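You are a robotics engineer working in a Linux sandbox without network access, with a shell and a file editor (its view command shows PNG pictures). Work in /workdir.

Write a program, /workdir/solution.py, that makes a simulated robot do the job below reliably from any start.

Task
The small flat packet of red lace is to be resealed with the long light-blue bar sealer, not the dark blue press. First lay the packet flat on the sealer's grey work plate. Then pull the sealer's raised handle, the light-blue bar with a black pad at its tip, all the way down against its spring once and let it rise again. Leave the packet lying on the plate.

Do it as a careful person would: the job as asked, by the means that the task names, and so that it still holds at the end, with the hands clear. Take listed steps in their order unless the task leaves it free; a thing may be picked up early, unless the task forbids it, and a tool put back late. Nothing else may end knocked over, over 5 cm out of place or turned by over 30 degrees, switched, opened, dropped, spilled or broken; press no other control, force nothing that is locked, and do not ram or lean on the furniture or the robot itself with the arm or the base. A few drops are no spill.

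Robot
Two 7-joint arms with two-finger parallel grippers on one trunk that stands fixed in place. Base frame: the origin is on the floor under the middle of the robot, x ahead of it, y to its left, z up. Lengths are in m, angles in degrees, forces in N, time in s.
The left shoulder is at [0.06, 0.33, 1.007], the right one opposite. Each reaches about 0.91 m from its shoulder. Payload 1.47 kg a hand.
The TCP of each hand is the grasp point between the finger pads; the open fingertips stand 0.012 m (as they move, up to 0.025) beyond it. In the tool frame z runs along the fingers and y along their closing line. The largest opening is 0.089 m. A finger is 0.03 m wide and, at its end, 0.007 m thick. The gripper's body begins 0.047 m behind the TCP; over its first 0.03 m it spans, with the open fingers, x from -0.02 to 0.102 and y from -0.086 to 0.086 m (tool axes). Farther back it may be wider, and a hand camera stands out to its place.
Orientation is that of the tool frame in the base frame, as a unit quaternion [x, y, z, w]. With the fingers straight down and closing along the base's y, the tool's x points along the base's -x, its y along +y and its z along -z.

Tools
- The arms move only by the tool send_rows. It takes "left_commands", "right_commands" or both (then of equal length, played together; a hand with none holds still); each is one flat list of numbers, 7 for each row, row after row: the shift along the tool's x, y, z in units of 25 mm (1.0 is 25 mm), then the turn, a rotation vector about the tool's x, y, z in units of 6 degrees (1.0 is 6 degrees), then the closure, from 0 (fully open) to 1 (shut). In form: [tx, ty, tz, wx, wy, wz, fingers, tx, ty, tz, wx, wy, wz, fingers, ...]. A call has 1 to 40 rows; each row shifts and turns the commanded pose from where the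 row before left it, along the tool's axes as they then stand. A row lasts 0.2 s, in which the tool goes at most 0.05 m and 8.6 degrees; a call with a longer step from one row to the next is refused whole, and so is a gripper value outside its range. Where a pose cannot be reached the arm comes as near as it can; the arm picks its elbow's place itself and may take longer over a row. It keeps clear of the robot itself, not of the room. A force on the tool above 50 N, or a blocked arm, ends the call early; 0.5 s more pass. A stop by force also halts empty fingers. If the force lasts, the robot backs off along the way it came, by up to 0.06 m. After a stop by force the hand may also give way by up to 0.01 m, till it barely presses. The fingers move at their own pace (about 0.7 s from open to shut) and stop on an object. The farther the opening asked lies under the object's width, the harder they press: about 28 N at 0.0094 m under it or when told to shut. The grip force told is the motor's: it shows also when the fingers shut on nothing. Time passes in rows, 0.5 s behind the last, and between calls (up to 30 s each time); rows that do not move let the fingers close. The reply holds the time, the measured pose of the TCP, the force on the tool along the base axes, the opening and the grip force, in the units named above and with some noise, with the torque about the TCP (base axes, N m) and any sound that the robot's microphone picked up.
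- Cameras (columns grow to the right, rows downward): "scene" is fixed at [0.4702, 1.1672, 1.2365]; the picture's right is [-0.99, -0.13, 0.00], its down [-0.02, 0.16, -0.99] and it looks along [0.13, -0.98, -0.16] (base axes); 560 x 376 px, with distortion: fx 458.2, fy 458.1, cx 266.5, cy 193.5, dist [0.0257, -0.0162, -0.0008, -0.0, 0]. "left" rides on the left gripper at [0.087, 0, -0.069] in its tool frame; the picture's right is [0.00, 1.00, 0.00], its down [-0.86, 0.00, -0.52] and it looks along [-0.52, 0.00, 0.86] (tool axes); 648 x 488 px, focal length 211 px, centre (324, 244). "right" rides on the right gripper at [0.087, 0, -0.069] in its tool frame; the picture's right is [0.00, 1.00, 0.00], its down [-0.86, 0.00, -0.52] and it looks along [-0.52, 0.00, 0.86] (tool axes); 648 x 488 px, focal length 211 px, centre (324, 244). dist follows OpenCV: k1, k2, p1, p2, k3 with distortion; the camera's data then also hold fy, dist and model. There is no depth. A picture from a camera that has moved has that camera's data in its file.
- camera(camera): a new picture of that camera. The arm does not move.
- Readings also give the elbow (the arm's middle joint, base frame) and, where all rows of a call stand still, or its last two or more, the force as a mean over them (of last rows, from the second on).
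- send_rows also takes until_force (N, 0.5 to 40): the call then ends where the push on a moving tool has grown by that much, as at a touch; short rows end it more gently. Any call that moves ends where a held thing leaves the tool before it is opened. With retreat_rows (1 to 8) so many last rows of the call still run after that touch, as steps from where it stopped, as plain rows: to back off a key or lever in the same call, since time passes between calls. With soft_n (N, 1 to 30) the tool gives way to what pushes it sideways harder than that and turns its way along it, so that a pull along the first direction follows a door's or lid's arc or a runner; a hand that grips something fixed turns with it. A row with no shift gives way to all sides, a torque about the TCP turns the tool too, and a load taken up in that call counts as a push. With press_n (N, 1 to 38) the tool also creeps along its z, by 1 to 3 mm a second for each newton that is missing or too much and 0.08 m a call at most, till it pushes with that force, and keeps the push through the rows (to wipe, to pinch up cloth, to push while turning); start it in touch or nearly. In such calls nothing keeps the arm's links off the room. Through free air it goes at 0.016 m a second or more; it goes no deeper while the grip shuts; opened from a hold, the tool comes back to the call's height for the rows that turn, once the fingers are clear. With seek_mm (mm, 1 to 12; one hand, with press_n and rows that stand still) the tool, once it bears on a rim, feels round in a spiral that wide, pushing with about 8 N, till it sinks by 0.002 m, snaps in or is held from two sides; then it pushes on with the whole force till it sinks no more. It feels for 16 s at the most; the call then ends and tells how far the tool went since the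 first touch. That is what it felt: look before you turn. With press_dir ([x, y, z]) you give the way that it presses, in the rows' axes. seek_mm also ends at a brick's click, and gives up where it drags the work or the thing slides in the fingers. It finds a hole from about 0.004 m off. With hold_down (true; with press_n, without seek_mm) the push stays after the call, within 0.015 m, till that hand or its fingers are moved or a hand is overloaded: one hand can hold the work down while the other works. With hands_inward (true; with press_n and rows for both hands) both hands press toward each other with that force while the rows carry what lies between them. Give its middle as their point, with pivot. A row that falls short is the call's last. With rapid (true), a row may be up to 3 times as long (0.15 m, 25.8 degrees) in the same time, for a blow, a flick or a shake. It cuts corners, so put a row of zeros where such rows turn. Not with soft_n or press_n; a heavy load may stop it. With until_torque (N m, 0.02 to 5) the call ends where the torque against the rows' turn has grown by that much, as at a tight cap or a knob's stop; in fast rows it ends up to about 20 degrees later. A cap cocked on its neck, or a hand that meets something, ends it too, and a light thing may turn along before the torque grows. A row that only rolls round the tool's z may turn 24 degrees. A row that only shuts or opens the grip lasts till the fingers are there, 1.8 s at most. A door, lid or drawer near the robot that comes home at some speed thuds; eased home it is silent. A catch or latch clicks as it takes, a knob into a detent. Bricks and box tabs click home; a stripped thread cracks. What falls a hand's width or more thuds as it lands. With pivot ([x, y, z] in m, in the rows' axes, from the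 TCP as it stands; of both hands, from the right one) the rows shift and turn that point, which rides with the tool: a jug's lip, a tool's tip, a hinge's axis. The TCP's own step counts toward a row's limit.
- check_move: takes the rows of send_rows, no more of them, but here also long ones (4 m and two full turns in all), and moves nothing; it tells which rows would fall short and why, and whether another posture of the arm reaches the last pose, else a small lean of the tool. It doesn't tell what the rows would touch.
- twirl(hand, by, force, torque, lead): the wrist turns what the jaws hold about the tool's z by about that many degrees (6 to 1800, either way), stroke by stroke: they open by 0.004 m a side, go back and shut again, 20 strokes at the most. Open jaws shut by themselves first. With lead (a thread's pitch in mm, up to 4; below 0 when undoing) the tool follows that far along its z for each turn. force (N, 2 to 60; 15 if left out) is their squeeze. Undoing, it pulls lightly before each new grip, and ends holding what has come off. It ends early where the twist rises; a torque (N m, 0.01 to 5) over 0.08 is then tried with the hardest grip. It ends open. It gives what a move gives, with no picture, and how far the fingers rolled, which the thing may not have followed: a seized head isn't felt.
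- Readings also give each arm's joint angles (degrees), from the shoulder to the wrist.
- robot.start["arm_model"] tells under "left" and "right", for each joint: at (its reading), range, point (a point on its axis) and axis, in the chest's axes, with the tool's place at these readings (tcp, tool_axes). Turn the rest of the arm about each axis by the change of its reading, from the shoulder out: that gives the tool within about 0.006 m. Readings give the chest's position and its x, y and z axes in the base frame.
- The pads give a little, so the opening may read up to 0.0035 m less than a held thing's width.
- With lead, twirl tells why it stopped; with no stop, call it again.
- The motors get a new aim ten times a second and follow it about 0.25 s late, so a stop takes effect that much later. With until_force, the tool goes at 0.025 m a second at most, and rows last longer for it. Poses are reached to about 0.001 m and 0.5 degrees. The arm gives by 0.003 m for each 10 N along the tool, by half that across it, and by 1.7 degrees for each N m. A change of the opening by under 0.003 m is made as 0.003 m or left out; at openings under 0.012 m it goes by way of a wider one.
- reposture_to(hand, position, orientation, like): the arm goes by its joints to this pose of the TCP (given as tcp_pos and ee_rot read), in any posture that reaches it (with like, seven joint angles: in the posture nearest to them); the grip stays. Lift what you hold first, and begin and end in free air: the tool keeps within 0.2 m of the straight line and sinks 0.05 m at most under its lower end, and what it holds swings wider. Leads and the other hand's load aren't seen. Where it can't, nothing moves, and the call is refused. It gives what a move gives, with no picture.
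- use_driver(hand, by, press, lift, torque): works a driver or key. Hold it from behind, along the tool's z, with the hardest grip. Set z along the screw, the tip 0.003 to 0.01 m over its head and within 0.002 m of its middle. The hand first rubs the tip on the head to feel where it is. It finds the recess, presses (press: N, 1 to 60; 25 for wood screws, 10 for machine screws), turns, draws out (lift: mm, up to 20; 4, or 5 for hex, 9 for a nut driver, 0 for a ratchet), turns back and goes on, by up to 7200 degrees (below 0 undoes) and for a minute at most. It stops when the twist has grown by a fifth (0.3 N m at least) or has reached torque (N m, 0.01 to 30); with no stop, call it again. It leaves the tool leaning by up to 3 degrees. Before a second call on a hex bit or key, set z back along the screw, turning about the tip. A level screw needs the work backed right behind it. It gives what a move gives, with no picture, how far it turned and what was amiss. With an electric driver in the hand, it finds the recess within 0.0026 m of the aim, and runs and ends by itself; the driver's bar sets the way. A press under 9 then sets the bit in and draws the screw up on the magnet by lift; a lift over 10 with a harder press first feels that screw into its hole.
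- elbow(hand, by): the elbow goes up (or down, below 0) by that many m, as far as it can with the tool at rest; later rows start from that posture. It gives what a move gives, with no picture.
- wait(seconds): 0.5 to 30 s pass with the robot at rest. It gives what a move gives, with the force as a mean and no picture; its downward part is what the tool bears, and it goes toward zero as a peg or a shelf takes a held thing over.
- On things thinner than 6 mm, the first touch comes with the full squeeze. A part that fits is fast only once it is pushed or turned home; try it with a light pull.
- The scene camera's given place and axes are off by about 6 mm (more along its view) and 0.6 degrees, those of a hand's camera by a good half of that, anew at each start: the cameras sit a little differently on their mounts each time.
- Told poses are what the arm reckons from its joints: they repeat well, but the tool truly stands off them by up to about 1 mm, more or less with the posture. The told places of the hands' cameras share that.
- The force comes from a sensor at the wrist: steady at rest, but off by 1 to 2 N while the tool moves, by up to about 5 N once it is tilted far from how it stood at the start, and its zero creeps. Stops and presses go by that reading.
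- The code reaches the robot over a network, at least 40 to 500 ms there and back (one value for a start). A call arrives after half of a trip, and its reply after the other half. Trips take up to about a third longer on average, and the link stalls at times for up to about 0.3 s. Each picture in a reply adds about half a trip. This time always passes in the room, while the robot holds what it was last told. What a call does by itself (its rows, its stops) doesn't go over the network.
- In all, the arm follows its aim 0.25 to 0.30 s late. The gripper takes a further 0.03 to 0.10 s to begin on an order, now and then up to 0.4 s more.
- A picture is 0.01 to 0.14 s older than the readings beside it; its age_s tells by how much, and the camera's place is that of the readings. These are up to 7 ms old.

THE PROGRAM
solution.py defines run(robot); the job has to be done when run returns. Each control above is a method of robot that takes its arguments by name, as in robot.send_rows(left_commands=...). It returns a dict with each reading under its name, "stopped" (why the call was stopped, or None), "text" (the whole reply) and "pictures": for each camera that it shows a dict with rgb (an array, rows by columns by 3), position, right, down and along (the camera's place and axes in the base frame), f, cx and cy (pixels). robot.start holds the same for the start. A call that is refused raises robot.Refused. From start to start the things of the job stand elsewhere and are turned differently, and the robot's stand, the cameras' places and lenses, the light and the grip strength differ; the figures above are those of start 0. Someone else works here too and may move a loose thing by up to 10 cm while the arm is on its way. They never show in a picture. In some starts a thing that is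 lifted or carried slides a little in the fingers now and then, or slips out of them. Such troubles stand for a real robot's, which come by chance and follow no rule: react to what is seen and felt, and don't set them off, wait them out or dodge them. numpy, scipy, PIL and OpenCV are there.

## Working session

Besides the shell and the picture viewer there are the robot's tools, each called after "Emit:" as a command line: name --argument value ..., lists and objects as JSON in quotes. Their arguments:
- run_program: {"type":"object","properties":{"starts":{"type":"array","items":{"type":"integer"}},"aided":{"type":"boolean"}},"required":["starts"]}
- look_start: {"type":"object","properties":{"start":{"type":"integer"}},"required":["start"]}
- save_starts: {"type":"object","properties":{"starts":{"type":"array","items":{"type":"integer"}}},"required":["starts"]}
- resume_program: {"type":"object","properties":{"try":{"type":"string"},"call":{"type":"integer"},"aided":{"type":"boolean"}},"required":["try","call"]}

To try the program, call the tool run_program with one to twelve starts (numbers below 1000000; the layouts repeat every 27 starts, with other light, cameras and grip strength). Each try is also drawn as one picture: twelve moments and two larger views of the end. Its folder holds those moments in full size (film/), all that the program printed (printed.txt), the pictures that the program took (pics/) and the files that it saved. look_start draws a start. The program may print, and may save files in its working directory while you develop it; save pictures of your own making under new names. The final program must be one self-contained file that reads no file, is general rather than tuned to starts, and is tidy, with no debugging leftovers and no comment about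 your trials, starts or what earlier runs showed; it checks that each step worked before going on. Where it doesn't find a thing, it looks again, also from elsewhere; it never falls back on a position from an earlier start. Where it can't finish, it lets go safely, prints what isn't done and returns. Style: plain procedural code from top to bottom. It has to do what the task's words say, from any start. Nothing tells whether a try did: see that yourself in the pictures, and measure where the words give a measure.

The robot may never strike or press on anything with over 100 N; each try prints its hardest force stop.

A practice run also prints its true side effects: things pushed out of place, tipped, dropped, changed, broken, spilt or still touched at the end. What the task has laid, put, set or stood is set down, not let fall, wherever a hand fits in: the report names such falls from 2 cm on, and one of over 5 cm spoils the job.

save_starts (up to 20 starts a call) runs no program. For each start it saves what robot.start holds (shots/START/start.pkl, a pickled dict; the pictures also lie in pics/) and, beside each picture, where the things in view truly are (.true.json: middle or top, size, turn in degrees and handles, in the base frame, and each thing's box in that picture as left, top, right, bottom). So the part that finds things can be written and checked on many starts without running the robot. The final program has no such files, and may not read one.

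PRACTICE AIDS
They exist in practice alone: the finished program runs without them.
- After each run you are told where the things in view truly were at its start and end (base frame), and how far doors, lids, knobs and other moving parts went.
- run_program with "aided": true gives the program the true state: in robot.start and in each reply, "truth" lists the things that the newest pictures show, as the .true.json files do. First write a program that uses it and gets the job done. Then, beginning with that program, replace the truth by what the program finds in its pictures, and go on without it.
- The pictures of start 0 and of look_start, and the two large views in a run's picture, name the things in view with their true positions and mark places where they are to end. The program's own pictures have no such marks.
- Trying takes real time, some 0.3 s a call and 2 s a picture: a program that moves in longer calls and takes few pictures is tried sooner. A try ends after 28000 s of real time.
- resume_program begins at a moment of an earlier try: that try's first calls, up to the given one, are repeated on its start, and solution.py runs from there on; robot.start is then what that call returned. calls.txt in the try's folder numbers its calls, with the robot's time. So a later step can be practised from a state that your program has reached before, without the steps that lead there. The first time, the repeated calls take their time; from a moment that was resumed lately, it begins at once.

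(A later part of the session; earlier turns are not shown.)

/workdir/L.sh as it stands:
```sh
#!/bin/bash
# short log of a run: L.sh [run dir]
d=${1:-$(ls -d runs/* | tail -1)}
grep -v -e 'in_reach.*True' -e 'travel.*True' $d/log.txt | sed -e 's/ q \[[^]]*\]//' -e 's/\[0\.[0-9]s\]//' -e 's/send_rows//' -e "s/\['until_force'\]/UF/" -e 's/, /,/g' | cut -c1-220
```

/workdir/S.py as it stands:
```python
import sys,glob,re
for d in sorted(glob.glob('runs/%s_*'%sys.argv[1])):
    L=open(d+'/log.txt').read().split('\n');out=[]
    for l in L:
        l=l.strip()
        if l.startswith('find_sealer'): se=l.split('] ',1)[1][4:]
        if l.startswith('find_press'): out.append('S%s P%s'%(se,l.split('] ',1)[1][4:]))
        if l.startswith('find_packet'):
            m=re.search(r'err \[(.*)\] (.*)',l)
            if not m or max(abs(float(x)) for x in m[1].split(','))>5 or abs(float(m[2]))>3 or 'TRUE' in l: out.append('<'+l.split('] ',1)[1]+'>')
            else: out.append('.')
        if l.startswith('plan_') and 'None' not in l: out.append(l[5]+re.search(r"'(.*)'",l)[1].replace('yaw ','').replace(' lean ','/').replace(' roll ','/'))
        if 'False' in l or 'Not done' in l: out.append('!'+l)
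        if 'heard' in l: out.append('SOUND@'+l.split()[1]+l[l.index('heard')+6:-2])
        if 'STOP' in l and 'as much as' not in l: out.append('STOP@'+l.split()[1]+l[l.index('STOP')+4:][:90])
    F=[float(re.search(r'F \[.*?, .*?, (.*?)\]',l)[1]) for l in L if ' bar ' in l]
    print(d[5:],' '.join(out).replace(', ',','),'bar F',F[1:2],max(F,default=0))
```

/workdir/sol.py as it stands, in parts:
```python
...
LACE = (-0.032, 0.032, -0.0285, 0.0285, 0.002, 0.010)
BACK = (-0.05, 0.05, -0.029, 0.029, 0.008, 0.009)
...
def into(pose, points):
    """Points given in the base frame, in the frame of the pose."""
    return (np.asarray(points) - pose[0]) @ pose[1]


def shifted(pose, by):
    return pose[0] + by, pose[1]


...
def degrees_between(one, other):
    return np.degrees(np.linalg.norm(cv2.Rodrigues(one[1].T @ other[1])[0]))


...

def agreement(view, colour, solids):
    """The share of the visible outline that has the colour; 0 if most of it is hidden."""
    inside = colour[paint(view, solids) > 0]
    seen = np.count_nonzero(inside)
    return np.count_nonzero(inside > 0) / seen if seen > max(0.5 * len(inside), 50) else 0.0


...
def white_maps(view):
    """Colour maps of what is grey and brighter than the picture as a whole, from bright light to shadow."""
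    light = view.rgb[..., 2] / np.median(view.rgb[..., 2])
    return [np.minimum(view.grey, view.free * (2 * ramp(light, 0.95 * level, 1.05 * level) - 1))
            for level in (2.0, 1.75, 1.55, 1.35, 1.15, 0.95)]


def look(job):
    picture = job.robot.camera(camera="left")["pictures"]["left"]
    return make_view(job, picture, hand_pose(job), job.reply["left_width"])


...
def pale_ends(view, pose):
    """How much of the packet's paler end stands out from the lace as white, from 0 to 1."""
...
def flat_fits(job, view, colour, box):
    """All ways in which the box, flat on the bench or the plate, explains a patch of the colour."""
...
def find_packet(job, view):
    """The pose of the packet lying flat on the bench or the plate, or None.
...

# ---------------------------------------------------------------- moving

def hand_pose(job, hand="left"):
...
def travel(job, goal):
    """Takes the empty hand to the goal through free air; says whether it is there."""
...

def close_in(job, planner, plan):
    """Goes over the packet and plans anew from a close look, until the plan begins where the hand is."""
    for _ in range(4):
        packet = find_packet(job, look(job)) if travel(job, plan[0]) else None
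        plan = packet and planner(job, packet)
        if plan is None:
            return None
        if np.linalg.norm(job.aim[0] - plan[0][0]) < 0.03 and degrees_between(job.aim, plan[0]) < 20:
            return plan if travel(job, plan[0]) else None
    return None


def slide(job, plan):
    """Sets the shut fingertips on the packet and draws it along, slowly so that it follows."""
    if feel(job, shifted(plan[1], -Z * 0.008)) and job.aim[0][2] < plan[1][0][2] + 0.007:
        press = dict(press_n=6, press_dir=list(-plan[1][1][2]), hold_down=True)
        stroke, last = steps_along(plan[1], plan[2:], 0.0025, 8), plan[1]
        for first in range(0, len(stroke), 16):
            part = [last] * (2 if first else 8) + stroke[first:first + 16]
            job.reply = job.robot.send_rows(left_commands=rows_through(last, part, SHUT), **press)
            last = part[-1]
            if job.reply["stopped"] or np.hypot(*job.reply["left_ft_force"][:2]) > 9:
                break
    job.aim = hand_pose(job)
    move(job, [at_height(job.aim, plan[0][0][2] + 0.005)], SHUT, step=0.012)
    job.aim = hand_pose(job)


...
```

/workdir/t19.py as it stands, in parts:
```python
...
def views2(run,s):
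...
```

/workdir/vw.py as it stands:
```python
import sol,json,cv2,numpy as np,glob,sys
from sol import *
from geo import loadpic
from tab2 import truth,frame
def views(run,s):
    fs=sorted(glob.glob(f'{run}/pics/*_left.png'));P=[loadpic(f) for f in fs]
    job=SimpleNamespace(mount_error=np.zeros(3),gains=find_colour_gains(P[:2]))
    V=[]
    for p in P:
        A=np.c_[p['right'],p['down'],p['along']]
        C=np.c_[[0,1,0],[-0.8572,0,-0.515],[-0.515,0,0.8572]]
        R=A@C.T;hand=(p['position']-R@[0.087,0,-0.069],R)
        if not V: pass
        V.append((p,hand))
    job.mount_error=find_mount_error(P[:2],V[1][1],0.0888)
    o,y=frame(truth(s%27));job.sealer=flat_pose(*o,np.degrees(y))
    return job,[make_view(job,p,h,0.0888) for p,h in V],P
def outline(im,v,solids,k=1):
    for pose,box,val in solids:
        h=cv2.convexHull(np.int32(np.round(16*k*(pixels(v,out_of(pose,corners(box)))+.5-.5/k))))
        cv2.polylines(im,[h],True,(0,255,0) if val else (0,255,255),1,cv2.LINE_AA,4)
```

Emit:
run_program --starts '[35,38,40,44,47,31,36,43]' --aided true

```text
start 35: the program ran to its end; ended at 86 s after 54 calls; force stops 0; side effects: none; picture: runs/019_start35/film.png
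truly, at the start (base frame, m): lace pack middle [0.493, 0.303, 0.865], turned -95.0 degrees; sealer jaw top [0.537, 0.566, 0.92], turned -86.0 degrees; impulse sealer bar middle [0.601, 0.589, 0.99], turned to -0.0 degrees (shut 0.0, open 18.0); hot foil press lever middle [0.604, 0.155, 1.234], turned to -0.0 degrees (shut 0.0, open 62.0); hot foil press ram middle [0.577, 0.153, 1.0], slid to -0.0 (shut -0.002, open 0.058); leather tag middle [0.396, 0.1, 0.862], turned -76.0 degrees; leather tag middle [0.389, 0.19, 0.862], turned -81.0 degrees; hot foil press power switch middle [0.625, 0.049, 0.937], slid to 0.0 (shut 0.0, open 0.016); embossing folder middle [0.462, -0.216, 0.909], turned to -0.0 degrees (shut 0.0, open 80.0); embossing roller sliding bed middle [0.469, -0.216, 0.897], slid to 0.0 (shut 0.0, open 0.285)
truly, at the end (base frame, m): lace pack middle [0.509, 0.527, 0.924], turned -87.0 degrees; sealer jaw top [0.537, 0.566, 0.92], turned -86.0 degrees; impulse sealer bar middle [0.601, 0.589, 0.99], turned to -0.0 degrees (shut 0.0, open 18.0); taped kraft box middle [0.327, 0.496, 0.875], turned -82.0 degrees; impulse sealer timer dial middle [0.563, 0.418, 0.9], turned to 0.0 degrees (shut 0.0, open 120.0); taped kraft box middle [0.318, 0.621, 0.875], turned -78.0 degrees; impulse sealer middle [0.543, 0.552, 0.912], turned -86.0 degrees; rubber stamp middle [0.308, 0.755, 0.899], turned -96.0 degrees; embossing folder middle [0.462, -0.216, 0.909], turned to -0.0 degrees (shut 0.0, open 80.0); embossing roller sliding bed middle [0.469, -0.216, 0.897], slid to 0.0 (shut 0.0, open 0.285); embossing roller crank middle [0.62, -0.365, 1.003], turned to 0.0 degrees (shut 0.0, open 360.0); hot foil press ram middle [0.577, 0.153, 1.0], slid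 to -0.0 (shut -0.002, open 0.058); leather tag middle [0.389, 0.19, 0.862], turned -81.0 degrees; hot foil press lever middle [0.604, 0.155, 1.234], turned to -0.0 degrees (shut 0.0, open 62.0); impulse sealer cord middle [0.76, 0.541, 0.882]; parcel scale tare button middle [0.547, 0.838, 0.879], slid to -0.0 (shut 0.0, open 0.002)
truly, parts that move: impulse sealer bar turns from 0 (shut) to 18 (open) degrees: -0 at the start, -0 to 18 on the way, -0 at the end; hot foil press lever turns from 0 (shut) to 62 (open) degrees: -0 at the start, -0 to -0 on the way, -0 at the end; hot foil press ram slides from -2 (shut) to 58 (open) mm: -0 at the start, -0 to -0 on the way, -0 at the end; hot foil press power switch slides from 0 (shut) to 16 (open) mm: 0 at the start, 0 to 0 on the way, 0 at the end; embossing folder turns from 0 (shut) to 80 (open) degrees: -0 at the start, -0 to -0 on the way, -0 at the end; embossing roller sliding bed slides from 0 (shut) to 285 (open) mm: 0 at the start, 0 to 0 on the way, 0 at the end; embossing roller crank turns from 0 (shut) to 360 (open) degrees: 0 at the start, 0 to 0 on the way, 0 at the end; embossing roller roller turns from 0 (shut) to 360 (open) degrees: 0 at the start, 0 to 0 on the way, 0 at the end
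['Done: the packet lies on the plate; the handle went down once and is up again.']

start 38: the program ran to its end; ended at 96 s after 61 calls; force stops 0; side effects: none; picture: runs/019_start38/film.png
truly, at the start (base frame, m): lace pack middle [0.471, 0.302, 0.865], turned 96.0 degrees; sealer jaw top [0.495, 0.525, 0.92], turned -88.0 degrees; impulse sealer bar middle [0.559, 0.546, 0.99], turned to -0.0 degrees (shut 0.0, open 18.0); hot foil press lever middle [0.549, 0.112, 1.234], turned to -0.0 degrees (shut 0.0, open 62.0); hot foil press ram middle [0.522, 0.111, 1.0], slid to -0.0 (shut -0.002, open 0.058); leather tag middle [0.338, 0.064, 0.862], turned -78.0 degrees; hot foil press power switch middle [0.566, 0.006, 0.937], slid to 0.0 (shut 0.0, open 0.016); leather tag middle [0.335, 0.153, 0.862], turned -83.0 degrees; embossing folder middle [0.394, -0.254, 0.909], turned to -0.0 degrees (shut 0.0, open 80.0); taped kraft box middle [0.282, 0.462, 0.875], turned -84.0 degrees
truly, at the end (base frame, m): lace pack middle [0.465, 0.485, 0.924], turned 91.0 degrees; sealer jaw top [0.495, 0.525, 0.92], turned -88.0 degrees; impulse sealer bar middle [0.559, 0.546, 0.99], turned to -0.0 degrees (shut 0.0, open 18.0); taped kraft box middle [0.282, 0.462, 0.875], turned -84.0 degrees; impulse sealer timer dial middle [0.516, 0.376, 0.9], turned to 0.0 degrees (shut 0.0, open 120.0); taped kraft box middle [0.277, 0.586, 0.875], turned -80.0 degrees; impulse sealer middle [0.501, 0.51, 0.912], turned -88.0 degrees; embossing folder middle [0.394, -0.254, 0.909], turned to -0.0 degrees (shut 0.0, open 80.0); rubber stamp middle [0.272, 0.721, 0.899], turned -98.0 degrees; embossing roller sliding bed middle [0.401, -0.254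, 0.897], slid to 0.0 (shut 0.0, open 0.285); embossing roller crank middle [0.548, -0.408, 1.003], turned to 0.0 degrees (shut 0.0, open 360.0); embossing roller roller middle [0.541, -0.249, 0.936], turned to 0.0 degrees (shut 0.0, open 360.0); hot foil press ram middle [0.522, 0.111, 1.0], slid to -0.0 (shut -0.002, open 0.058); leather tag middle [0.335, 0.153, 0.862], turned -83.0 degrees; hot foil press lever middle [0.549, 0.112, 1.234], turned to -0.0 degrees (shut 0.0, open 62.0); impulse sealer cord middle [0.716, 0.493, 0.882]
truly, parts that move: impulse sealer bar turns from 0 (shut) to 18 (open) degrees: -0 at the start, -0 to 18 on the way, -0 at the end; hot foil press lever turns from 0 (shut) to 62 (open) degrees: -0 at the start, -0 to -0 on the way, -0 at the end; hot foil press ram slides from -2 (shut) to 58 (open) mm: -0 at the start, -0 to -0 on the way, -0 at the end; hot foil press power switch slides from 0 (shut) to 16 (open) mm: 0 at the start, 0 to 0 on the way, 0 at the end; embossing folder turns from 0 (shut) to 80 (open) degrees: -0 at the start, -0 to -0 on the way, -0 at the end; embossing roller sliding bed slides from 0 (shut) to 285 (open) mm: 0 at the start, 0 to 0 on the way, 0 at the end; embossing roller crank turns from 0 (shut) to 360 (open) degrees: 0 at the start, 0 to 0 on the way, 0 at the end; embossing roller roller turns from 0 (shut) to 360 (open) degrees: 0 at the start, 0 to 0 on the way, 0 at the end
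['Done: the packet lies on the plate; the handle went down once and is up again.']

start 40: the program ran to its end; ended at 173 s after 86 calls; force stops 0; side effects: none; picture: runs/019_start40/film.png
truly, at the start (base frame, m): lace pack middle [0.599, 0.174, 0.865], turned -23.0 degrees; sealer jaw top [0.575, 0.46, 0.92], turned -93.0 degrees; impulse sealer bar middle [0.641, 0.475, 0.99], turned to -0.0 degrees (shut 0.0, open 18.0); hot foil press lever middle [0.588, 0.044, 1.234], turned to -0.0 degrees (shut 0.0, open 62.0); hot foil press ram middle [0.561, 0.045, 1.0], slid to -0.0 (shut -0.002, open 0.058); leather tag middle [0.374, 0.016, 0.862], turned -83.0 degrees; leather tag middle [0.379, 0.106, 0.862], turned -88.0 degrees; hot foil press power switch middle [0.594, -0.064, 0.937], slid to 0.0 (shut 0.0, open 0.016); taped kraft box middle [0.357, 0.417, 0.875], turned -89.0 degrees
truly, at the end (base frame, m): lace pack middle [0.542, 0.424, 0.924], turned -94.0 degrees; sealer jaw top [0.575, 0.46, 0.92], turned -93.0 degrees; impulse sealer bar middle [0.641, 0.475, 0.99], turned to -0.0 degrees (shut 0.0, open 18.0); taped kraft box middle [0.357, 0.417, 0.875], turned -89.0 degrees; impulse sealer timer dial middle [0.581, 0.309, 0.9], turned to 0.0 degrees (shut 0.0, open 120.0); taped kraft box middle [0.364, 0.542, 0.875], turned -85.0 degrees; impulse sealer middle [0.579, 0.445, 0.912], turned -93.0 degrees; embossing folder middle [0.398, -0.306, 0.909], turned to -0.0 degrees (shut 0.0, open 80.0); rubber stamp middle [0.372, 0.677, 0.899], turned -103.0 degrees; embossing roller sliding bed middle [0.405, -0.307, 0.897], slid to 0.0 (shut 0.0, open 0.285); embossing roller crank middle [0.536, -0.474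, 1.003], turned to 0.0 degrees (shut 0.0, open 360.0); embossing roller roller middle [0.545, -0.315, 0.936], turned to 0.0 degrees (shut 0.0, open 360.0); hot foil press ram middle [0.561, 0.045, 1.0], slid to -0.0 (shut -0.002, open 0.058); leather tag middle [0.379, 0.106, 0.862], turned -88.0 degrees; hot foil press lever middle [0.588, 0.044, 1.234], turned to -0.0 degrees (shut 0.0, open 62.0); impulse sealer cord middle [0.792, 0.406, 0.882]
truly, parts that move: impulse sealer bar turns from 0 (shut) to 18 (open) degrees: -0 at the start, -0 to 18 on the way, -0 at the end; hot foil press lever turns from 0 (shut) to 62 (open) degrees: -0 at the start, -0 to -0 on the way, -0 at the end; hot foil press ram slides from -2 (shut) to 58 (open) mm: -0 at the start, -0 to -0 on the way, -0 at the end; hot foil press power switch slides from 0 (shut) to 16 (open) mm: 0 at the start, 0 to 0 on the way, 0 at the end; embossing folder turns from 0 (shut) to 80 (open) degrees: -0 at the start, -0 to -0 on the way, -0 at the end; embossing roller sliding bed slides from 0 (shut) to 285 (open) mm: 0 at the start, 0 to 0 on the way, 0 at the end; embossing roller crank turns from 0 (shut) to 360 (open) degrees: 0 at the start, 0 to 0 on the way, 0 at the end; embossing roller roller turns from 0 (shut) to 360 (open) degrees: 0 at the start, 0 to 0 on the way, 0 at the end
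['Done: the packet lies on the plate; the handle went down once and is up again.']

start 44: the program ran to its end; ended at 134 s after 69 calls; force stops 0; side effects: none; picture: runs/019_start44/film.png
truly, at the start (base frame, m): lace pack middle [0.52, 0.256, 0.865], turned 109.0 degrees; sealer jaw top [0.457, 0.493, 0.92], turned -87.0 degrees; impulse sealer bar middle [0.521, 0.515, 0.99], turned to -0.0 degrees (shut 0.0, open 18.0); hot foil press lever middle [0.517, 0.081, 1.234], turned to -0.0 degrees (shut 0.0, open 62.0); hot foil press ram middle [0.49, 0.079, 1.0], slid to -0.0 (shut -0.002, open 0.058); leather tag middle [0.307, 0.029, 0.862], turned -77.0 degrees; hot foil press power switch middle [0.536, -0.025, 0.937], slid to 0.0 (shut 0.0, open 0.016); leather tag middle [0.302, 0.119, 0.862], turned -82.0 degrees; taped kraft box middle [0.245, 0.426, 0.875], turned -83.0 degrees; embossing folder middle [0.368, -0.288, 0.909], turned to -0.0 degrees (shut 0.0, open 80.0); embossing roller sliding bed middle [0.375, -0.288, 0.897], slid to 0.0 (shut 0.0, open 0.285); impulse sealer timer dial middle [0.48, 0.344, 0.9], turned to 0.0 degrees (shut 0.0, open 120.0); embossing roller roller middle [0.515, -0.28, 0.936], turned to 0.0 degrees (shut 0.0, open 360.0); ribbon reel middle [0.699, -0.028, 1.431], turned -88.0 degrees
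truly, at the end (base frame, m): lace pack middle [0.428, 0.452, 0.924], turned 93.0 degrees; sealer jaw top [0.457, 0.493, 0.92], turned -87.0 degrees; impulse sealer bar middle [0.521, 0.515, 0.99], turned to -0.0 degrees (shut 0.0, open 18.0); taped kraft box middle [0.245, 0.426, 0.875], turned -83.0 degrees; impulse sealer timer dial middle [0.48, 0.344, 0.9], turned to 0.0 degrees (shut 0.0, open 120.0); taped kraft box middle [0.238, 0.551, 0.875], turned -79.0 degrees; impulse sealer middle [0.463, 0.478, 0.912], turned -87.0 degrees; embossing folder middle [0.368, -0.288, 0.909], turned to -0.0 degrees (shut 0.0, open 80.0); embossing roller sliding bed middle [0.375, -0.288, 0.897], slid to 0.0 (shut 0.0, open 0.285); embossing roller crank middle [0.524, -0.439, 1.003], turned to 0.0 degrees (shut 0.0, open 360.0); rubber stamp middle [0.231, 0.686, 0.899], turned -97.0 degrees; embossing roller roller middle [0.515, -0.28, 0.936], turned to 0.0 degrees (shut 0.0, open 360.0); hot foil press ram middle [0.49, 0.079, 1.0], slid to -0.0 (shut -0.002, open 0.058); leather tag middle [0.302, 0.119, 0.862], turned -82.0 degrees; hot foil press lever middle [0.517, 0.081, 1.234], turned to -0.0 degrees (shut 0.0, open 62.0); impulse sealer cord middle [0.679, 0.464, 0.882]
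truly, parts that move: impulse sealer bar turns from 0 (shut) to 18 (open) degrees: -0 at the start, -0 to 18 on the way, -0 at the end; hot foil press lever turns from 0 (shut) to 62 (open) degrees: -0 at the start, -0 to -0 on the way, -0 at the end; hot foil press ram slides from -2 (shut) to 58 (open) mm: -0 at the start, -0 to -0 on the way, -0 at the end; hot foil press power switch slides from 0 (shut) to 16 (open) mm: 0 at the start, 0 to 0 on the way, 0 at the end; embossing folder turns from 0 (shut) to 80 (open) degrees: -0 at the start, -0 to -0 on the way, -0 at the end; embossing roller sliding bed slides from 0 (shut) to 285 (open) mm: 0 at the start, 0 to 0 on the way, 0 at the end; impulse sealer timer dial turns from 0 (shut) to 120 (open) degrees: 0 at the start, 0 to 0 on the way, 0 at the end; embossing roller roller turns from 0 (shut) to 360 (open) degrees: 0 at the start, 0 to 0 on the way, 0 at the end
['Done: the packet lies on the plate; the handle went down once and is up again.']

start 47: the program ran to its end; ended at 144 s after 84 calls; force stops 0; side effects: none; picture: runs/019_start47/film.png
truly, at the start (base frame, m): lace pack middle [0.545, 0.351, 0.865], turned 50.0 degrees; sealer jaw top [0.519, 0.606, 0.92], turned -87.0 degrees; impulse sealer bar middle [0.582, 0.628, 0.99], turned to -0.0 degrees (shut 0.0, open 18.0); hot foil press lever middle [0.577, 0.194, 1.234], turned to -0.0 degrees (shut 0.0, open 62.0); hot foil press ram middle [0.55, 0.192, 1.0], slid to -0.0 (shut -0.002, open 0.058); leather tag middle [0.367, 0.143, 0.862], turned -77.0 degrees; embossing folder middle [0.427, -0.174, 0.909], turned to -0.0 degrees (shut 0.0, open 80.0); embossing roller sliding bed middle [0.433,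 -0.174, 0.897], slid to 0.0 (shut 0.0, open 0.285); hot foil press power switch middle [0.595, 0.088, 0.937], slid to 0.0 (shut 0.0, open 0.016); leather tag middle [0.362, 0.233, 0.862], turned -82.0 degrees; embossing roller roller middle [0.573, -0.167, 0.936], turned to 0.0 degrees (shut 0.0, open 360.0); taped kraft box middle [0.307, 0.54, 0.875], turned -83.0 degrees
truly, at the end (base frame, m): lace pack middle [0.488, 0.565, 0.924], turned 92.0 degrees; sealer jaw top [0.519, 0.606, 0.92], turned -87.0 degrees; impulse sealer bar middle [0.582, 0.628, 0.99], turned to -0.0 degrees (shut 0.0, open 18.0); taped kraft box middle [0.307, 0.54, 0.875], turned -83.0 degrees; impulse sealer timer dial middle [0.541, 0.457, 0.9], turned to 0.0 degrees (shut 0.0, open 120.0); taped kraft box middle [0.3, 0.665, 0.875], turned -79.0 degrees; impulse sealer middle [0.524, 0.592, 0.912], turned -87.0 degrees; rubber stamp middle [0.293, 0.8, 0.899], turned -97.0 degrees; embossing roller crank middle [0.581, -0.326, 1.003], turned to 0.0 degrees (shut 0.0, open 360.0); embossing folder middle [0.427, -0.174, 0.909], turned to -0.0 degrees (shut 0.0, open 80.0); embossing roller sliding bed middle [0.433, -0.174, 0.897], slid to 0.0 (shut 0.0, open 0.285); hot foil press ram middle [0.55, 0.192, 1.0], slid to -0.0 (shut -0.002, open 0.058); leather tag middle [0.362, 0.233, 0.862], turned -82.0 degrees; embossing roller roller middle [0.573, -0.167, 0.936], turned to 0.0 degrees (shut 0.0, open 360.0); hot foil press lever middle [0.577, 0.194, 1.234], turned to -0.0 degrees (shut 0.0, open 62.0); impulse sealer cord middle [0.74, 0.576, 0.882]
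truly, parts that move: impulse sealer bar turns from 0 (shut) to 18 (open) degrees: -0 at the start, -0 to 18 on the way, -0 at the end; hot foil press lever turns from 0 (shut) to 62 (open) degrees: -0 at the start, -0 to -0 on the way, -0 at the end; hot foil press ram slides from -2 (shut) to 58 (open) mm: -0 at the start, -0 to -0 on the way, -0 at the end; embossing folder turns from 0 (shut) to 80 (open) degrees: -0 at the start, -0 to -0 on the way, -0 at the end; embossing roller sliding bed slides from 0 (shut) to 285 (open) mm: 0 at the start, 0 to 0 on the way, 0 at the end; hot foil press power switch slides from 0 (shut) to 16 (open) mm: 0 at the start, 0 to 0 on the way, 0 at the end; embossing roller roller turns from 0 (shut) to 360 (open) degrees: 0 at the start, 0 to 0 on the way, 0 at the end; embossing roller crank turns from 0 (shut) to 360 (open) degrees: 0 at the start, 0 to 0 on the way, 0 at the end
['Done: the packet lies on the plate; the handle went down once and is up again.']

start 31: the program ran to its end; ended at 77 s after 48 calls; force stops 0; side effects: none; picture: runs/019_start31/film.png
truly, at the start (base frame, m): lace pack middle [0.297, 0.234, 0.865], turned -73.0 degrees; sealer jaw top [0.495, 0.509, 0.92], turned -87.0 degrees; impulse sealer bar middle [0.559, 0.531, 0.99], turned to -0.0 degrees (shut 0.0, open 18.0); hot foil press lever middle [0.553, 0.096, 1.234], turned to -0.0 degrees (shut 0.0, open 62.0); hot foil press ram middle [0.526, 0.095, 1.0], slid to -0.0 (shut -0.002, open 0.058); leather tag middle [0.343, 0.046, 0.862], turned -77.0 degrees; leather tag middle [0.338, 0.136, 0.862], turned -82.0 degrees; hot foil press power switch middle [0.571, -0.01, 0.937], slid to 0.0 (shut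 0.0, open 0.016); taped kraft box middle [0.283, 0.443, 0.875], turned -83.0 degrees; impulse sealer timer dial middle [0.517, 0.36, 0.9], turned to 0.0 degrees (shut 0.0, open 120.0); impulse sealer middle [0.501, 0.494, 0.912], turned -87.0 degrees; taped kraft box middle [0.277, 0.568, 0.875], turned -79.0 degrees
truly, at the end (base frame, m): lace pack middle [0.464, 0.469, 0.924], turned -87.0 degrees; sealer jaw top [0.495, 0.509, 0.92], turned -87.0 degrees; impulse sealer bar middle [0.559, 0.531, 0.99], turned to -0.0 degrees (shut 0.0, open 18.0); taped kraft box middle [0.283, 0.443, 0.875], turned -83.0 degrees; impulse sealer timer dial middle [0.517, 0.36, 0.9], turned to 0.0 degrees (shut 0.0, open 120.0); taped kraft box middle [0.277, 0.568, 0.875], turned -79.0 degrees; impulse sealer middle [0.501, 0.494, 0.912], turned -87.0 degrees; embossing folder middle [0.402, -0.272, 0.909], turned to -0.0 degrees (shut 0.0, open 80.0); rubber stamp middle [0.27, 0.703, 0.899], turned -97.0 degrees; embossing roller sliding bed middle [0.408, -0.271, 0.897], slid to 0.0 (shut 0.0, open 0.285); embossing roller crank middle [0.556, -0.424, 1.003], turned to 0.0 degrees (shut 0.0, open 360.0); embossing roller roller middle [0.548, -0.264, 0.936], turned to 0.0 degrees (shut 0.0, open 360.0); leather tag middle [0.338, 0.136, 0.862], turned -82.0 degrees; hot foil press ram middle [0.526, 0.095, 1.0], slid to -0.0 (shut -0.002, open 0.058); hot foil press lever middle [0.553, 0.096, 1.234], turned to -0.0 degrees (shut 0.0, open 62.0); impulse sealer cord middle [0.717, 0.478, 0.882]
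truly, parts that move: impulse sealer bar turns from 0 (shut) to 18 (open) degrees: -0 at the start, -0 to 18 on the way, -0 at the end; hot foil press lever turns from 0 (shut) to 62 (open) degrees: -0 at the start, -0 to -0 on the way, -0 at the end; hot foil press ram slides from -2 (shut) to 58 (open) mm: -0 at the start, -0 to -0 on the way, -0 at the end; hot foil press power switch slides from 0 (shut) to 16 (open) mm: 0 at the start, 0 to 0 on the way, 0 at the end; impulse sealer timer dial turns from 0 (shut) to 120 (open) degrees: 0 at the start, 0 to 0 on the way, 0 at the end; embossing folder turns from 0 (shut) to 80 (open) degrees: -0 at the start, -0 to -0 on the way, -0 at the end; embossing roller sliding bed slides from 0 (shut) to 285 (open) mm: 0 at the start, 0 to 0 on the way, 0 at the end; embossing roller crank turns from 0 (shut) to 360 (open) degrees: 0 at the start, 0 to 0 on the way, 0 at the end
['Done: the packet lies on the plate; the handle went down once and is up again.']

start 36: the program ran to its end; ended at 121 s after 66 calls; force stops 0; side effects: none; picture: runs/019_start36/film.png
truly, at the start (base frame, m): lace pack middle [0.279, 0.299, 0.865], turned 16.0 degrees; sealer jaw top [0.523, 0.532, 0.92], turned -87.0 degrees; impulse sealer bar middle [0.587, 0.554, 0.99], turned to -0.0 degrees (shut 0.0, open 18.0); hot foil press lever middle [0.581, 0.119, 1.234], turned to -0.0 degrees (shut 0.0, open 62.0); hot foil press ram middle [0.553, 0.118, 1.0], slid to -0.0 (shut -0.002, open 0.058); leather tag middle [0.371, 0.069, 0.862], turned -77.0 degrees; leather tag middle [0.366, 0.159, 0.862], turned -82.0 degrees; taped kraft box middle [0.311, 0.466, 0.875], turned -83.0 degrees; impulse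 sealer timer dial middle [0.545, 0.383, 0.9], turned to 0.0 degrees (shut 0.0, open 120.0); impulse sealer middle [0.529, 0.517, 0.912], turned -87.0 degrees; hot foil press power switch middle [0.599, 0.013, 0.937], slid to 0.0 (shut 0.0, open 0.016); taped kraft box middle [0.305, 0.591, 0.875], turned -79.0 degrees; ribbon reel middle [0.752, 0.382, 1.431], turned -88.0 degrees; embossing folder middle [0.43, -0.249, 0.909], turned to -0.0 degrees (shut 0.0, open 80.0); embossing roller sliding bed middle [0.437, -0.248, 0.897], slid to 0.0 (shut 0.0, open 0.285); rubber stamp middle [0.298, 0.726, 0.899], turned -97.0 degrees
truly, at the end (base frame, m): lace pack middle [0.493, 0.491, 0.924], turned 92.0 degrees; sealer jaw top [0.523, 0.532, 0.92], turned -87.0 degrees; impulse sealer bar middle [0.587, 0.554, 0.99], turned to -0.0 degrees (shut 0.0, open 18.0); taped kraft box middle [0.311, 0.466, 0.875], turned -83.0 degrees; impulse sealer timer dial middle [0.545, 0.383, 0.9], turned to 0.0 degrees (shut 0.0, open 120.0); taped kraft box middle [0.305, 0.591, 0.875], turned -79.0 degrees; impulse sealer middle [0.529, 0.517, 0.912], turned -87.0 degrees; embossing folder middle [0.43, -0.249, 0.909], turned to -0.0 degrees (shut 0.0, open 80.0); rubber stamp middle [0.298, 0.726, 0.899], turned -97.0 degrees; embossing roller sliding bed middle [0.437, -0.248, 0.897], slid to 0.0 (shut 0.0, open 0.285); embossing roller crank middle [0.584, -0.401, 1.003], turned to 0.0 degrees (shut 0.0, open 360.0); embossing roller roller middle [0.576, -0.241, 0.936], turned to 0.0 degrees (shut 0.0, open 360.0); leather tag middle [0.366, 0.159, 0.862], turned -82.0 degrees; hot foil press ram middle [0.553, 0.118, 1.0], slid to -0.0 (shut -0.002, open 0.058); hot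 foil press lever middle [0.581, 0.119, 1.234], turned to -0.0 degrees (shut 0.0, open 62.0); impulse sealer cord middle [0.745, 0.501, 0.882]
truly, parts that move: impulse sealer bar turns from 0 (shut) to 18 (open) degrees: -0 at the start, -0 to 18 on the way, -0 at the end; hot foil press lever turns from 0 (shut) to 62 (open) degrees: -0 at the start, -0 to -0 on the way, -0 at the end; hot foil press ram slides from -2 (shut) to 58 (open) mm: -0 at the start, -0 to -0 on the way, -0 at the end; impulse sealer timer dial turns from 0 (shut) to 120 (open) degrees: 0 at the start, 0 to 0 on the way, 0 at the end; hot foil press power switch slides from 0 (shut) to 16 (open) mm: 0 at the start, 0 to 0 on the way, 0 at the end; embossing folder turns from 0 (shut) to 80 (open) degrees: -0 at the start, -0 to -0 on the way, -0 at the end; embossing roller sliding bed slides from 0 (shut) to 285 (open) mm: 0 at the start, 0 to 0 on the way, 0 at the end; embossing roller crank turns from 0 (shut) to 360 (open) degrees: 0 at the start, 0 to 0 on the way, 0 at the end
['Done: the packet lies on the plate; the handle went down once and is up again.']

start 43: the program ran to its end; ended at 81 s after 51 calls; force stops 0; side effects: none; picture: runs/019_start43/film.png
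truly, at the start (base frame, m): lace pack middle [0.306, 0.258, 0.865], turned 16.0 degrees; sealer jaw top [0.515, 0.442, 0.92], turned -93.0 degrees; impulse sealer bar middle [0.581, 0.457, 0.99], turned to -0.0 degrees (shut 0.0, open 18.0); hot foil press lever middle [0.532, 0.025, 1.234], turned to -0.0 degrees (shut 0.0, open 62.0); hot foil press ram middle [0.504, 0.027, 1.0], slid to -0.0 (shut -0.002, open 0.058); leather tag middle [0.318, -0.004, 0.862], turned -83.0 degrees; hot foil press power switch middle [0.539, -0.082, 0.937], slid to 0.0 (shut 0.0, open 0.016); leather tag middle [0.322, 0.086, 0.862], turned -88.0 degrees; ribbon reel middle [0.701, -0.102, 1.431], turned -94.0 degrees; taped kraft box middle [0.297, 0.397, 0.875], turned -89.0 degrees; thread cone middle [0.711, -0.006, 1.478], turned -92.0 degrees
truly, at the end (base frame, m): lace pack middle [0.482, 0.407, 0.924], turned 87.0 degrees; sealer jaw top [0.515, 0.442, 0.92], turned -93.0 degrees; impulse sealer bar middle [0.581, 0.457, 0.99], turned to -0.0 degrees (shut 0.0, open 18.0); taped kraft box middle [0.297, 0.397, 0.875], turned -89.0 degrees; impulse sealer timer dial middle [0.522, 0.291, 0.9], turned to 0.0 degrees (shut 0.0, open 120.0); taped kraft box middle [0.304, 0.522, 0.875], turned -85.0 degrees; impulse sealer middle [0.519, 0.426, 0.912], turned -93.0 degrees; embossing folder middle [0.345, -0.326, 0.909], turned to -0.0 degrees (shut 0.0, open 80.0); rubber stamp middle [0.31, 0.657, 0.899], turned -103.0 degrees; embossing roller sliding bed middle [0.352, -0.326, 0.897], slid to 0.0 (shut 0.0, open 0.285); embossing roller crank middle [0.484, -0.493, 1.003], turned to 0.0 degrees (shut 0.0, open 360.0); embossing roller roller middle [0.491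, -0.333, 0.936], turned to 0.0 degrees (shut 0.0, open 360.0); hot foil press lever middle [0.532, 0.025, 1.234], turned to -0.0 degrees (shut 0.0, open 62.0); hot foil press ram middle [0.504, 0.027, 1.0], slid to -0.0 (shut -0.002, open 0.058); leather tag middle [0.322, 0.086, 0.862], turned -88.0 degrees; impulse sealer cord middle [0.733, 0.389, 0.882]
truly, parts that move: impulse sealer bar turns from 0 (shut) to 18 (open) degrees: -0 at the start, -0 to 18 on the way, -0 at the end; hot foil press lever turns from 0 (shut) to 62 (open) degrees: -0 at the start, -0 to -0 on the way, -0 at the end; hot foil press ram slides from -2 (shut) to 58 (open) mm: -0 at the start, -0 to -0 on the way, -0 at the end; hot foil press power switch slides from 0 (shut) to 16 (open) mm: 0 at the start, 0 to 0 on the way, 0 at the end; embossing folder turns from 0 (shut) to 80 (open) degrees: -0 at the start, -0 to -0 on the way, -0 at the end; embossing roller sliding bed slides from 0 (shut) to 285 (open) mm: 0 at the start, 0 to 0 on the way, 0 at the end; embossing roller crank turns from 0 (shut) to 360 (open) degrees: 0 at the start, 0 to 0 on the way, 0 at the end; embossing roller roller turns from 0 (shut) to 360 (open) degrees: 0 at the start, 0 to 0 on the way, 0 at the end
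['Done: the packet lies on the plate; the handle went down once and is up again.']
```

```bash
cd /workdir && python3 S.py 019 | cut -c1-420
```

```text
019_start31 S[-1.6,1.1,0.0] -0.8 P[-0.8,-2.1,0.0] -0.8 . c15/0/-0 . c15/0/-0 . SOUND@60.3 thud . bar F [5.4] 19.6
019_start35 S[1.8,3.3,0.0] -0.8 P[0.3,-1.7,0.0] -1.3 . c-9/0/-0 . c-9/0/-0 . c-10/0/-0 . c-10/0/-0 . SOUND@68.3 thud . bar F [4.2] 20.0
019_start36 S[-1.2,0.6,0.0] -0.4 P[-0.1,-2.3,0.0] -1.4 . c-76/0/-0 . c-75/0/-0 STOP@32.5 stopped in row 10 (left hand): the held thing left the tool; the commanded pose is now th . c-75/0/-0 . c-75/0/-0 . SOUND@102.6 thud . bar F [5.9] 21.6
019_start38 S[0.6,1.5,0.0] -0.5 P[-1.0,-1.3,0.0] -1.2 . c5/0/-0 . c4/0/-0 . c2/0/-0 . c4/0/-0 . SOUND@79.6 thud . bar F [8.6] 30.8
019_start40 S[3.1,1.4,0.0] -0.8 P[-2.7,-3.2,0.0] -1.8 . s-20/44/-10 <None TRUE [0.041,-0.285,0.865] tilt 0 yaw -23.0> . s-20/44/-10 <None TRUE [0.041,-0.285,0.865] tilt 0 yaw -23.0> . s-20/44/-10 <None TRUE [0.041,-0.285,0.865] tilt 0 yaw -23.0> . s0/15/-0 . s0/15/-0 . c74/0/-0 . c72/0/-0 . SOUND@156.2 thud . bar F [11.4] 31.6
019_start43 S[0.6,2.4,0.0] -0.1 P[1.0,-2.3,0.0] -0.1 . c-71/0/-0 . c-71/0/-0 . c-69/0/-0 . SOUND@62.7 thud . bar F [4.7] 23.2
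019_start44 S[-0.3,0.2,0.0] -0.2 P[-1.1,0.1,0.0] -1.2 . s-0/15/-0 . s-0/15/-0 . c16/0/-0 . c16/0/-0 . . bar F [11.8] 35.9
019_start47 S[-0.8,0.8,0.0] -0.8 P[-2.1,-0.7,0.0] -2.3 . s-0/30/-0 . s-0/30/-0 . c-43/0/-0 . . s-0/30/-0 . s-0/30/-0 . c-42/0/-0 . c-43/0/-0 . SOUND@127.0 thud . bar F [4.1] 20.0
```

```bash
cd /workdir && ./L.sh runs/019_start40 | sed -n 8,20p | cut -c1-200; ./L.sh runs/019_start44 | grep bar | tail -7 | cut -c1-120; cat > t20.py <<'EOF'
from t19 import *
job,V,P=views2('runs/019_start40',40)
i=4
print([ (round(float(f),2),round(pale_ends(V[i],p),2),np.round(into(job.sealer,p[0]),3)) for p,f in flat_fits(job,V[i],V[i].red,LACE)])
cv2.imwrite('view/a.png',np.hstack([P[i]['rgb'][...,::-1],cv2.cvtColor(np.uint8((V[i].red+1)*127),cv2.COLOR_GRAY2BGR)]))
EOF
python3 t20.py
```

```text
  find_press err [-2.7,-3.2,0.0] -1.8
t 12.2  n=2  p [0.4332,0.2604,1.1603] F [0.3,-0.2,-0.1] w 0.0889 g 0   
  find_packet at [0.044,-0.288,0.86] yaw 72 err [3.0,-3.0,0.0] 1.5
  plan_carry None
  plan_slide[3.5s] ('yaw -20 lean 44 roll -10',[[0.037,-0.286,0.9],[0.027,-0.276,0.9],[-0.076,-0.276,0.9],[-0.116,-0.249,0.9]])
t 17.9  n=1  p [0.4335,0.2608,1.1603] F [0.3,-0.2,0.0] w 0.0000 g 23   
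t 21.3  n=13  p [0.5959,0.175,0.9449] F [0.1,0.0,-0.1] w 0.0000 g 22   
  find_packet None TRUE [0.041,-0.285,0.865] tilt 0 yaw -23.0
t 24.9  n=13  p [0.4342,0.261,1.1593] F [0.3,-0.1,-0.1] w 0.0000 g 23   
t 26.5  n=1  p [0.4343,0.2609,1.1591] F [0.3,-0.1,-0.1] w 0.0889 g 0   
  find_packet at [0.044,-0.288,0.86] yaw 72 err [4.0,-3.0,0.0] 0.8
  plan_carry None
  plan_slide[3.6s] ('yaw -20 lean 44 roll -10',[[0.038,-0.286,0.9],[0.028,-0.276,0.9],[-0.076,-0.276,0.9],[-0.116,-0.249,0.9]])
t 111.8  n=5  p [0.5194,0.6148,1.0025] F [3.2,-7.3,20.3] w 0.0000 g 18 bar 15.7  
t 113.6  n=5  p [0.5193,0.6152,0.9996] F [3.2,-5.6,21.0] w 0.0000 g 18 bar 16.3  
t 115.4  n=5  p [0.5193,0.6158,0.9964] F [2.8,-5.4,21.9] w 0.0000 g 18 bar 17.1  
t 117.2  n=5  p [0.5194,0.6159,0.9938] F [3.8,-5.0,22.6] w 0.0000 g 18 bar 17.7  
t 118.9  n=5  p [0.5194,0.616,0.9922] F [2.8,-6.3,26.1] w 0.0000 g 18 bar 18.0  
t 120.7  n=5  p [0.5193,0.616,0.9922] F [1.0,-7.7,30.3] w 0.0000 g 18 bar 18.0  
t 122.4  n=5  p [0.5193,0.616,0.9921] F [-1.2,-9.6,35.9] w 0.0000 g 17 bar 18.0  
[]
```

View /workdir/view/a.png

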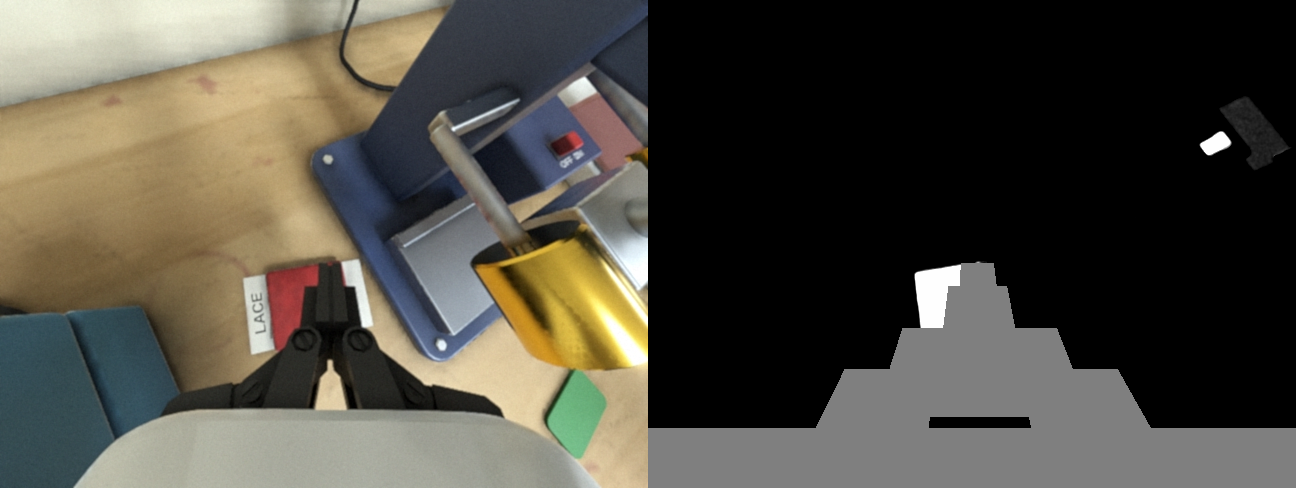

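```bash
cd /workdir && python3 - <<'EOF'
s=open('sol.py').read()
def rep(a,b):
    global s
    assert s.count(a)==1,a
    s=s.replace(a,b)
rep('''def agreement(view, colour, solids):
    """The share of the visible outline that has the colour; 0 if most of it is hidden."""''',
'''def agreement(view, colour, solids, least=0.5):
    """The share of the visible outline that has the colour; 0 if less than the least share is visible."""''')
rep("seen > max(0.5 * len(inside), 50)","seen > max(least * len(inside), 50)")
rep('''# ---------------------------------------------------------------- moving
''','''def still_shows(view, packet):
    """Whether the packet, either side up, fills what the fingers leave in sight of its place."""
    faces = [(view.red, LACE)] + [(white, BACK) for white in white_maps(view)]
    return any(agreement(view, colour, [(packet, box, 1)], least=0.1) > 0.8 for colour, box in faces)


# ---------------------------------------------------------------- moving
''')
old=s[s.index("def close_in("):s.index("def slide(job")]
rep(old,'''def close_in(job, planner, packet, plan):
    """Goes over the packet and plans anew from a close look, until the plan begins where the hand is.

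    If that look gives no new plan, the old one holds as long as the packet still shows at its place.
    """
    for _ in range(4):
        if not travel(job, plan[0]):
            return None
        view = look(job)
        seen = find_packet(job, view)
        better = seen and planner(job, seen)
        if better is None:
            return plan if still_shows(view, packet) else None
        packet, plan = seen, better
        if np.linalg.norm(job.aim[0] - plan[0][0]) < 0.03 and degrees_between(job.aim, plan[0]) < 20:
            return plan if travel(job, plan[0]) else None
    return None


''')
rep("close_in(job, planner, plan)\n        if plan","close_in(job, planner, packet, plan)\n        if plan")
open('sol.py','w').write(s)
EOF
cat > t20.py <<'EOF'
from t19 import *
job,V,P=views2('runs/019_start40',40);job.let_go_at=None
for i in (3,5,7):
    pk=find_packet(job,V[i]);print(agreement(V[i+1],V[i+1].red,[(pk,LACE,1)],0.1),still_shows(V[i+1],pk),[still_shows(V[i+1],shifted(pk,d)) for d in (X*.02,-X*.02,Y*.02,-Y*.02,X*.06,-X*.06,Y*.06,-Y*.06)])
EOF
python3 t20.py; cat sol.py dbg.txt > solution.py
```

```text
0.9972268441486412 True [False, False, False, False, False, False, False, False]
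0.9980478282088824 True [False, True, False, False, False, False, False, False]
0.9933701657458563 True [False, False, False, False, False, False, False, False]
```

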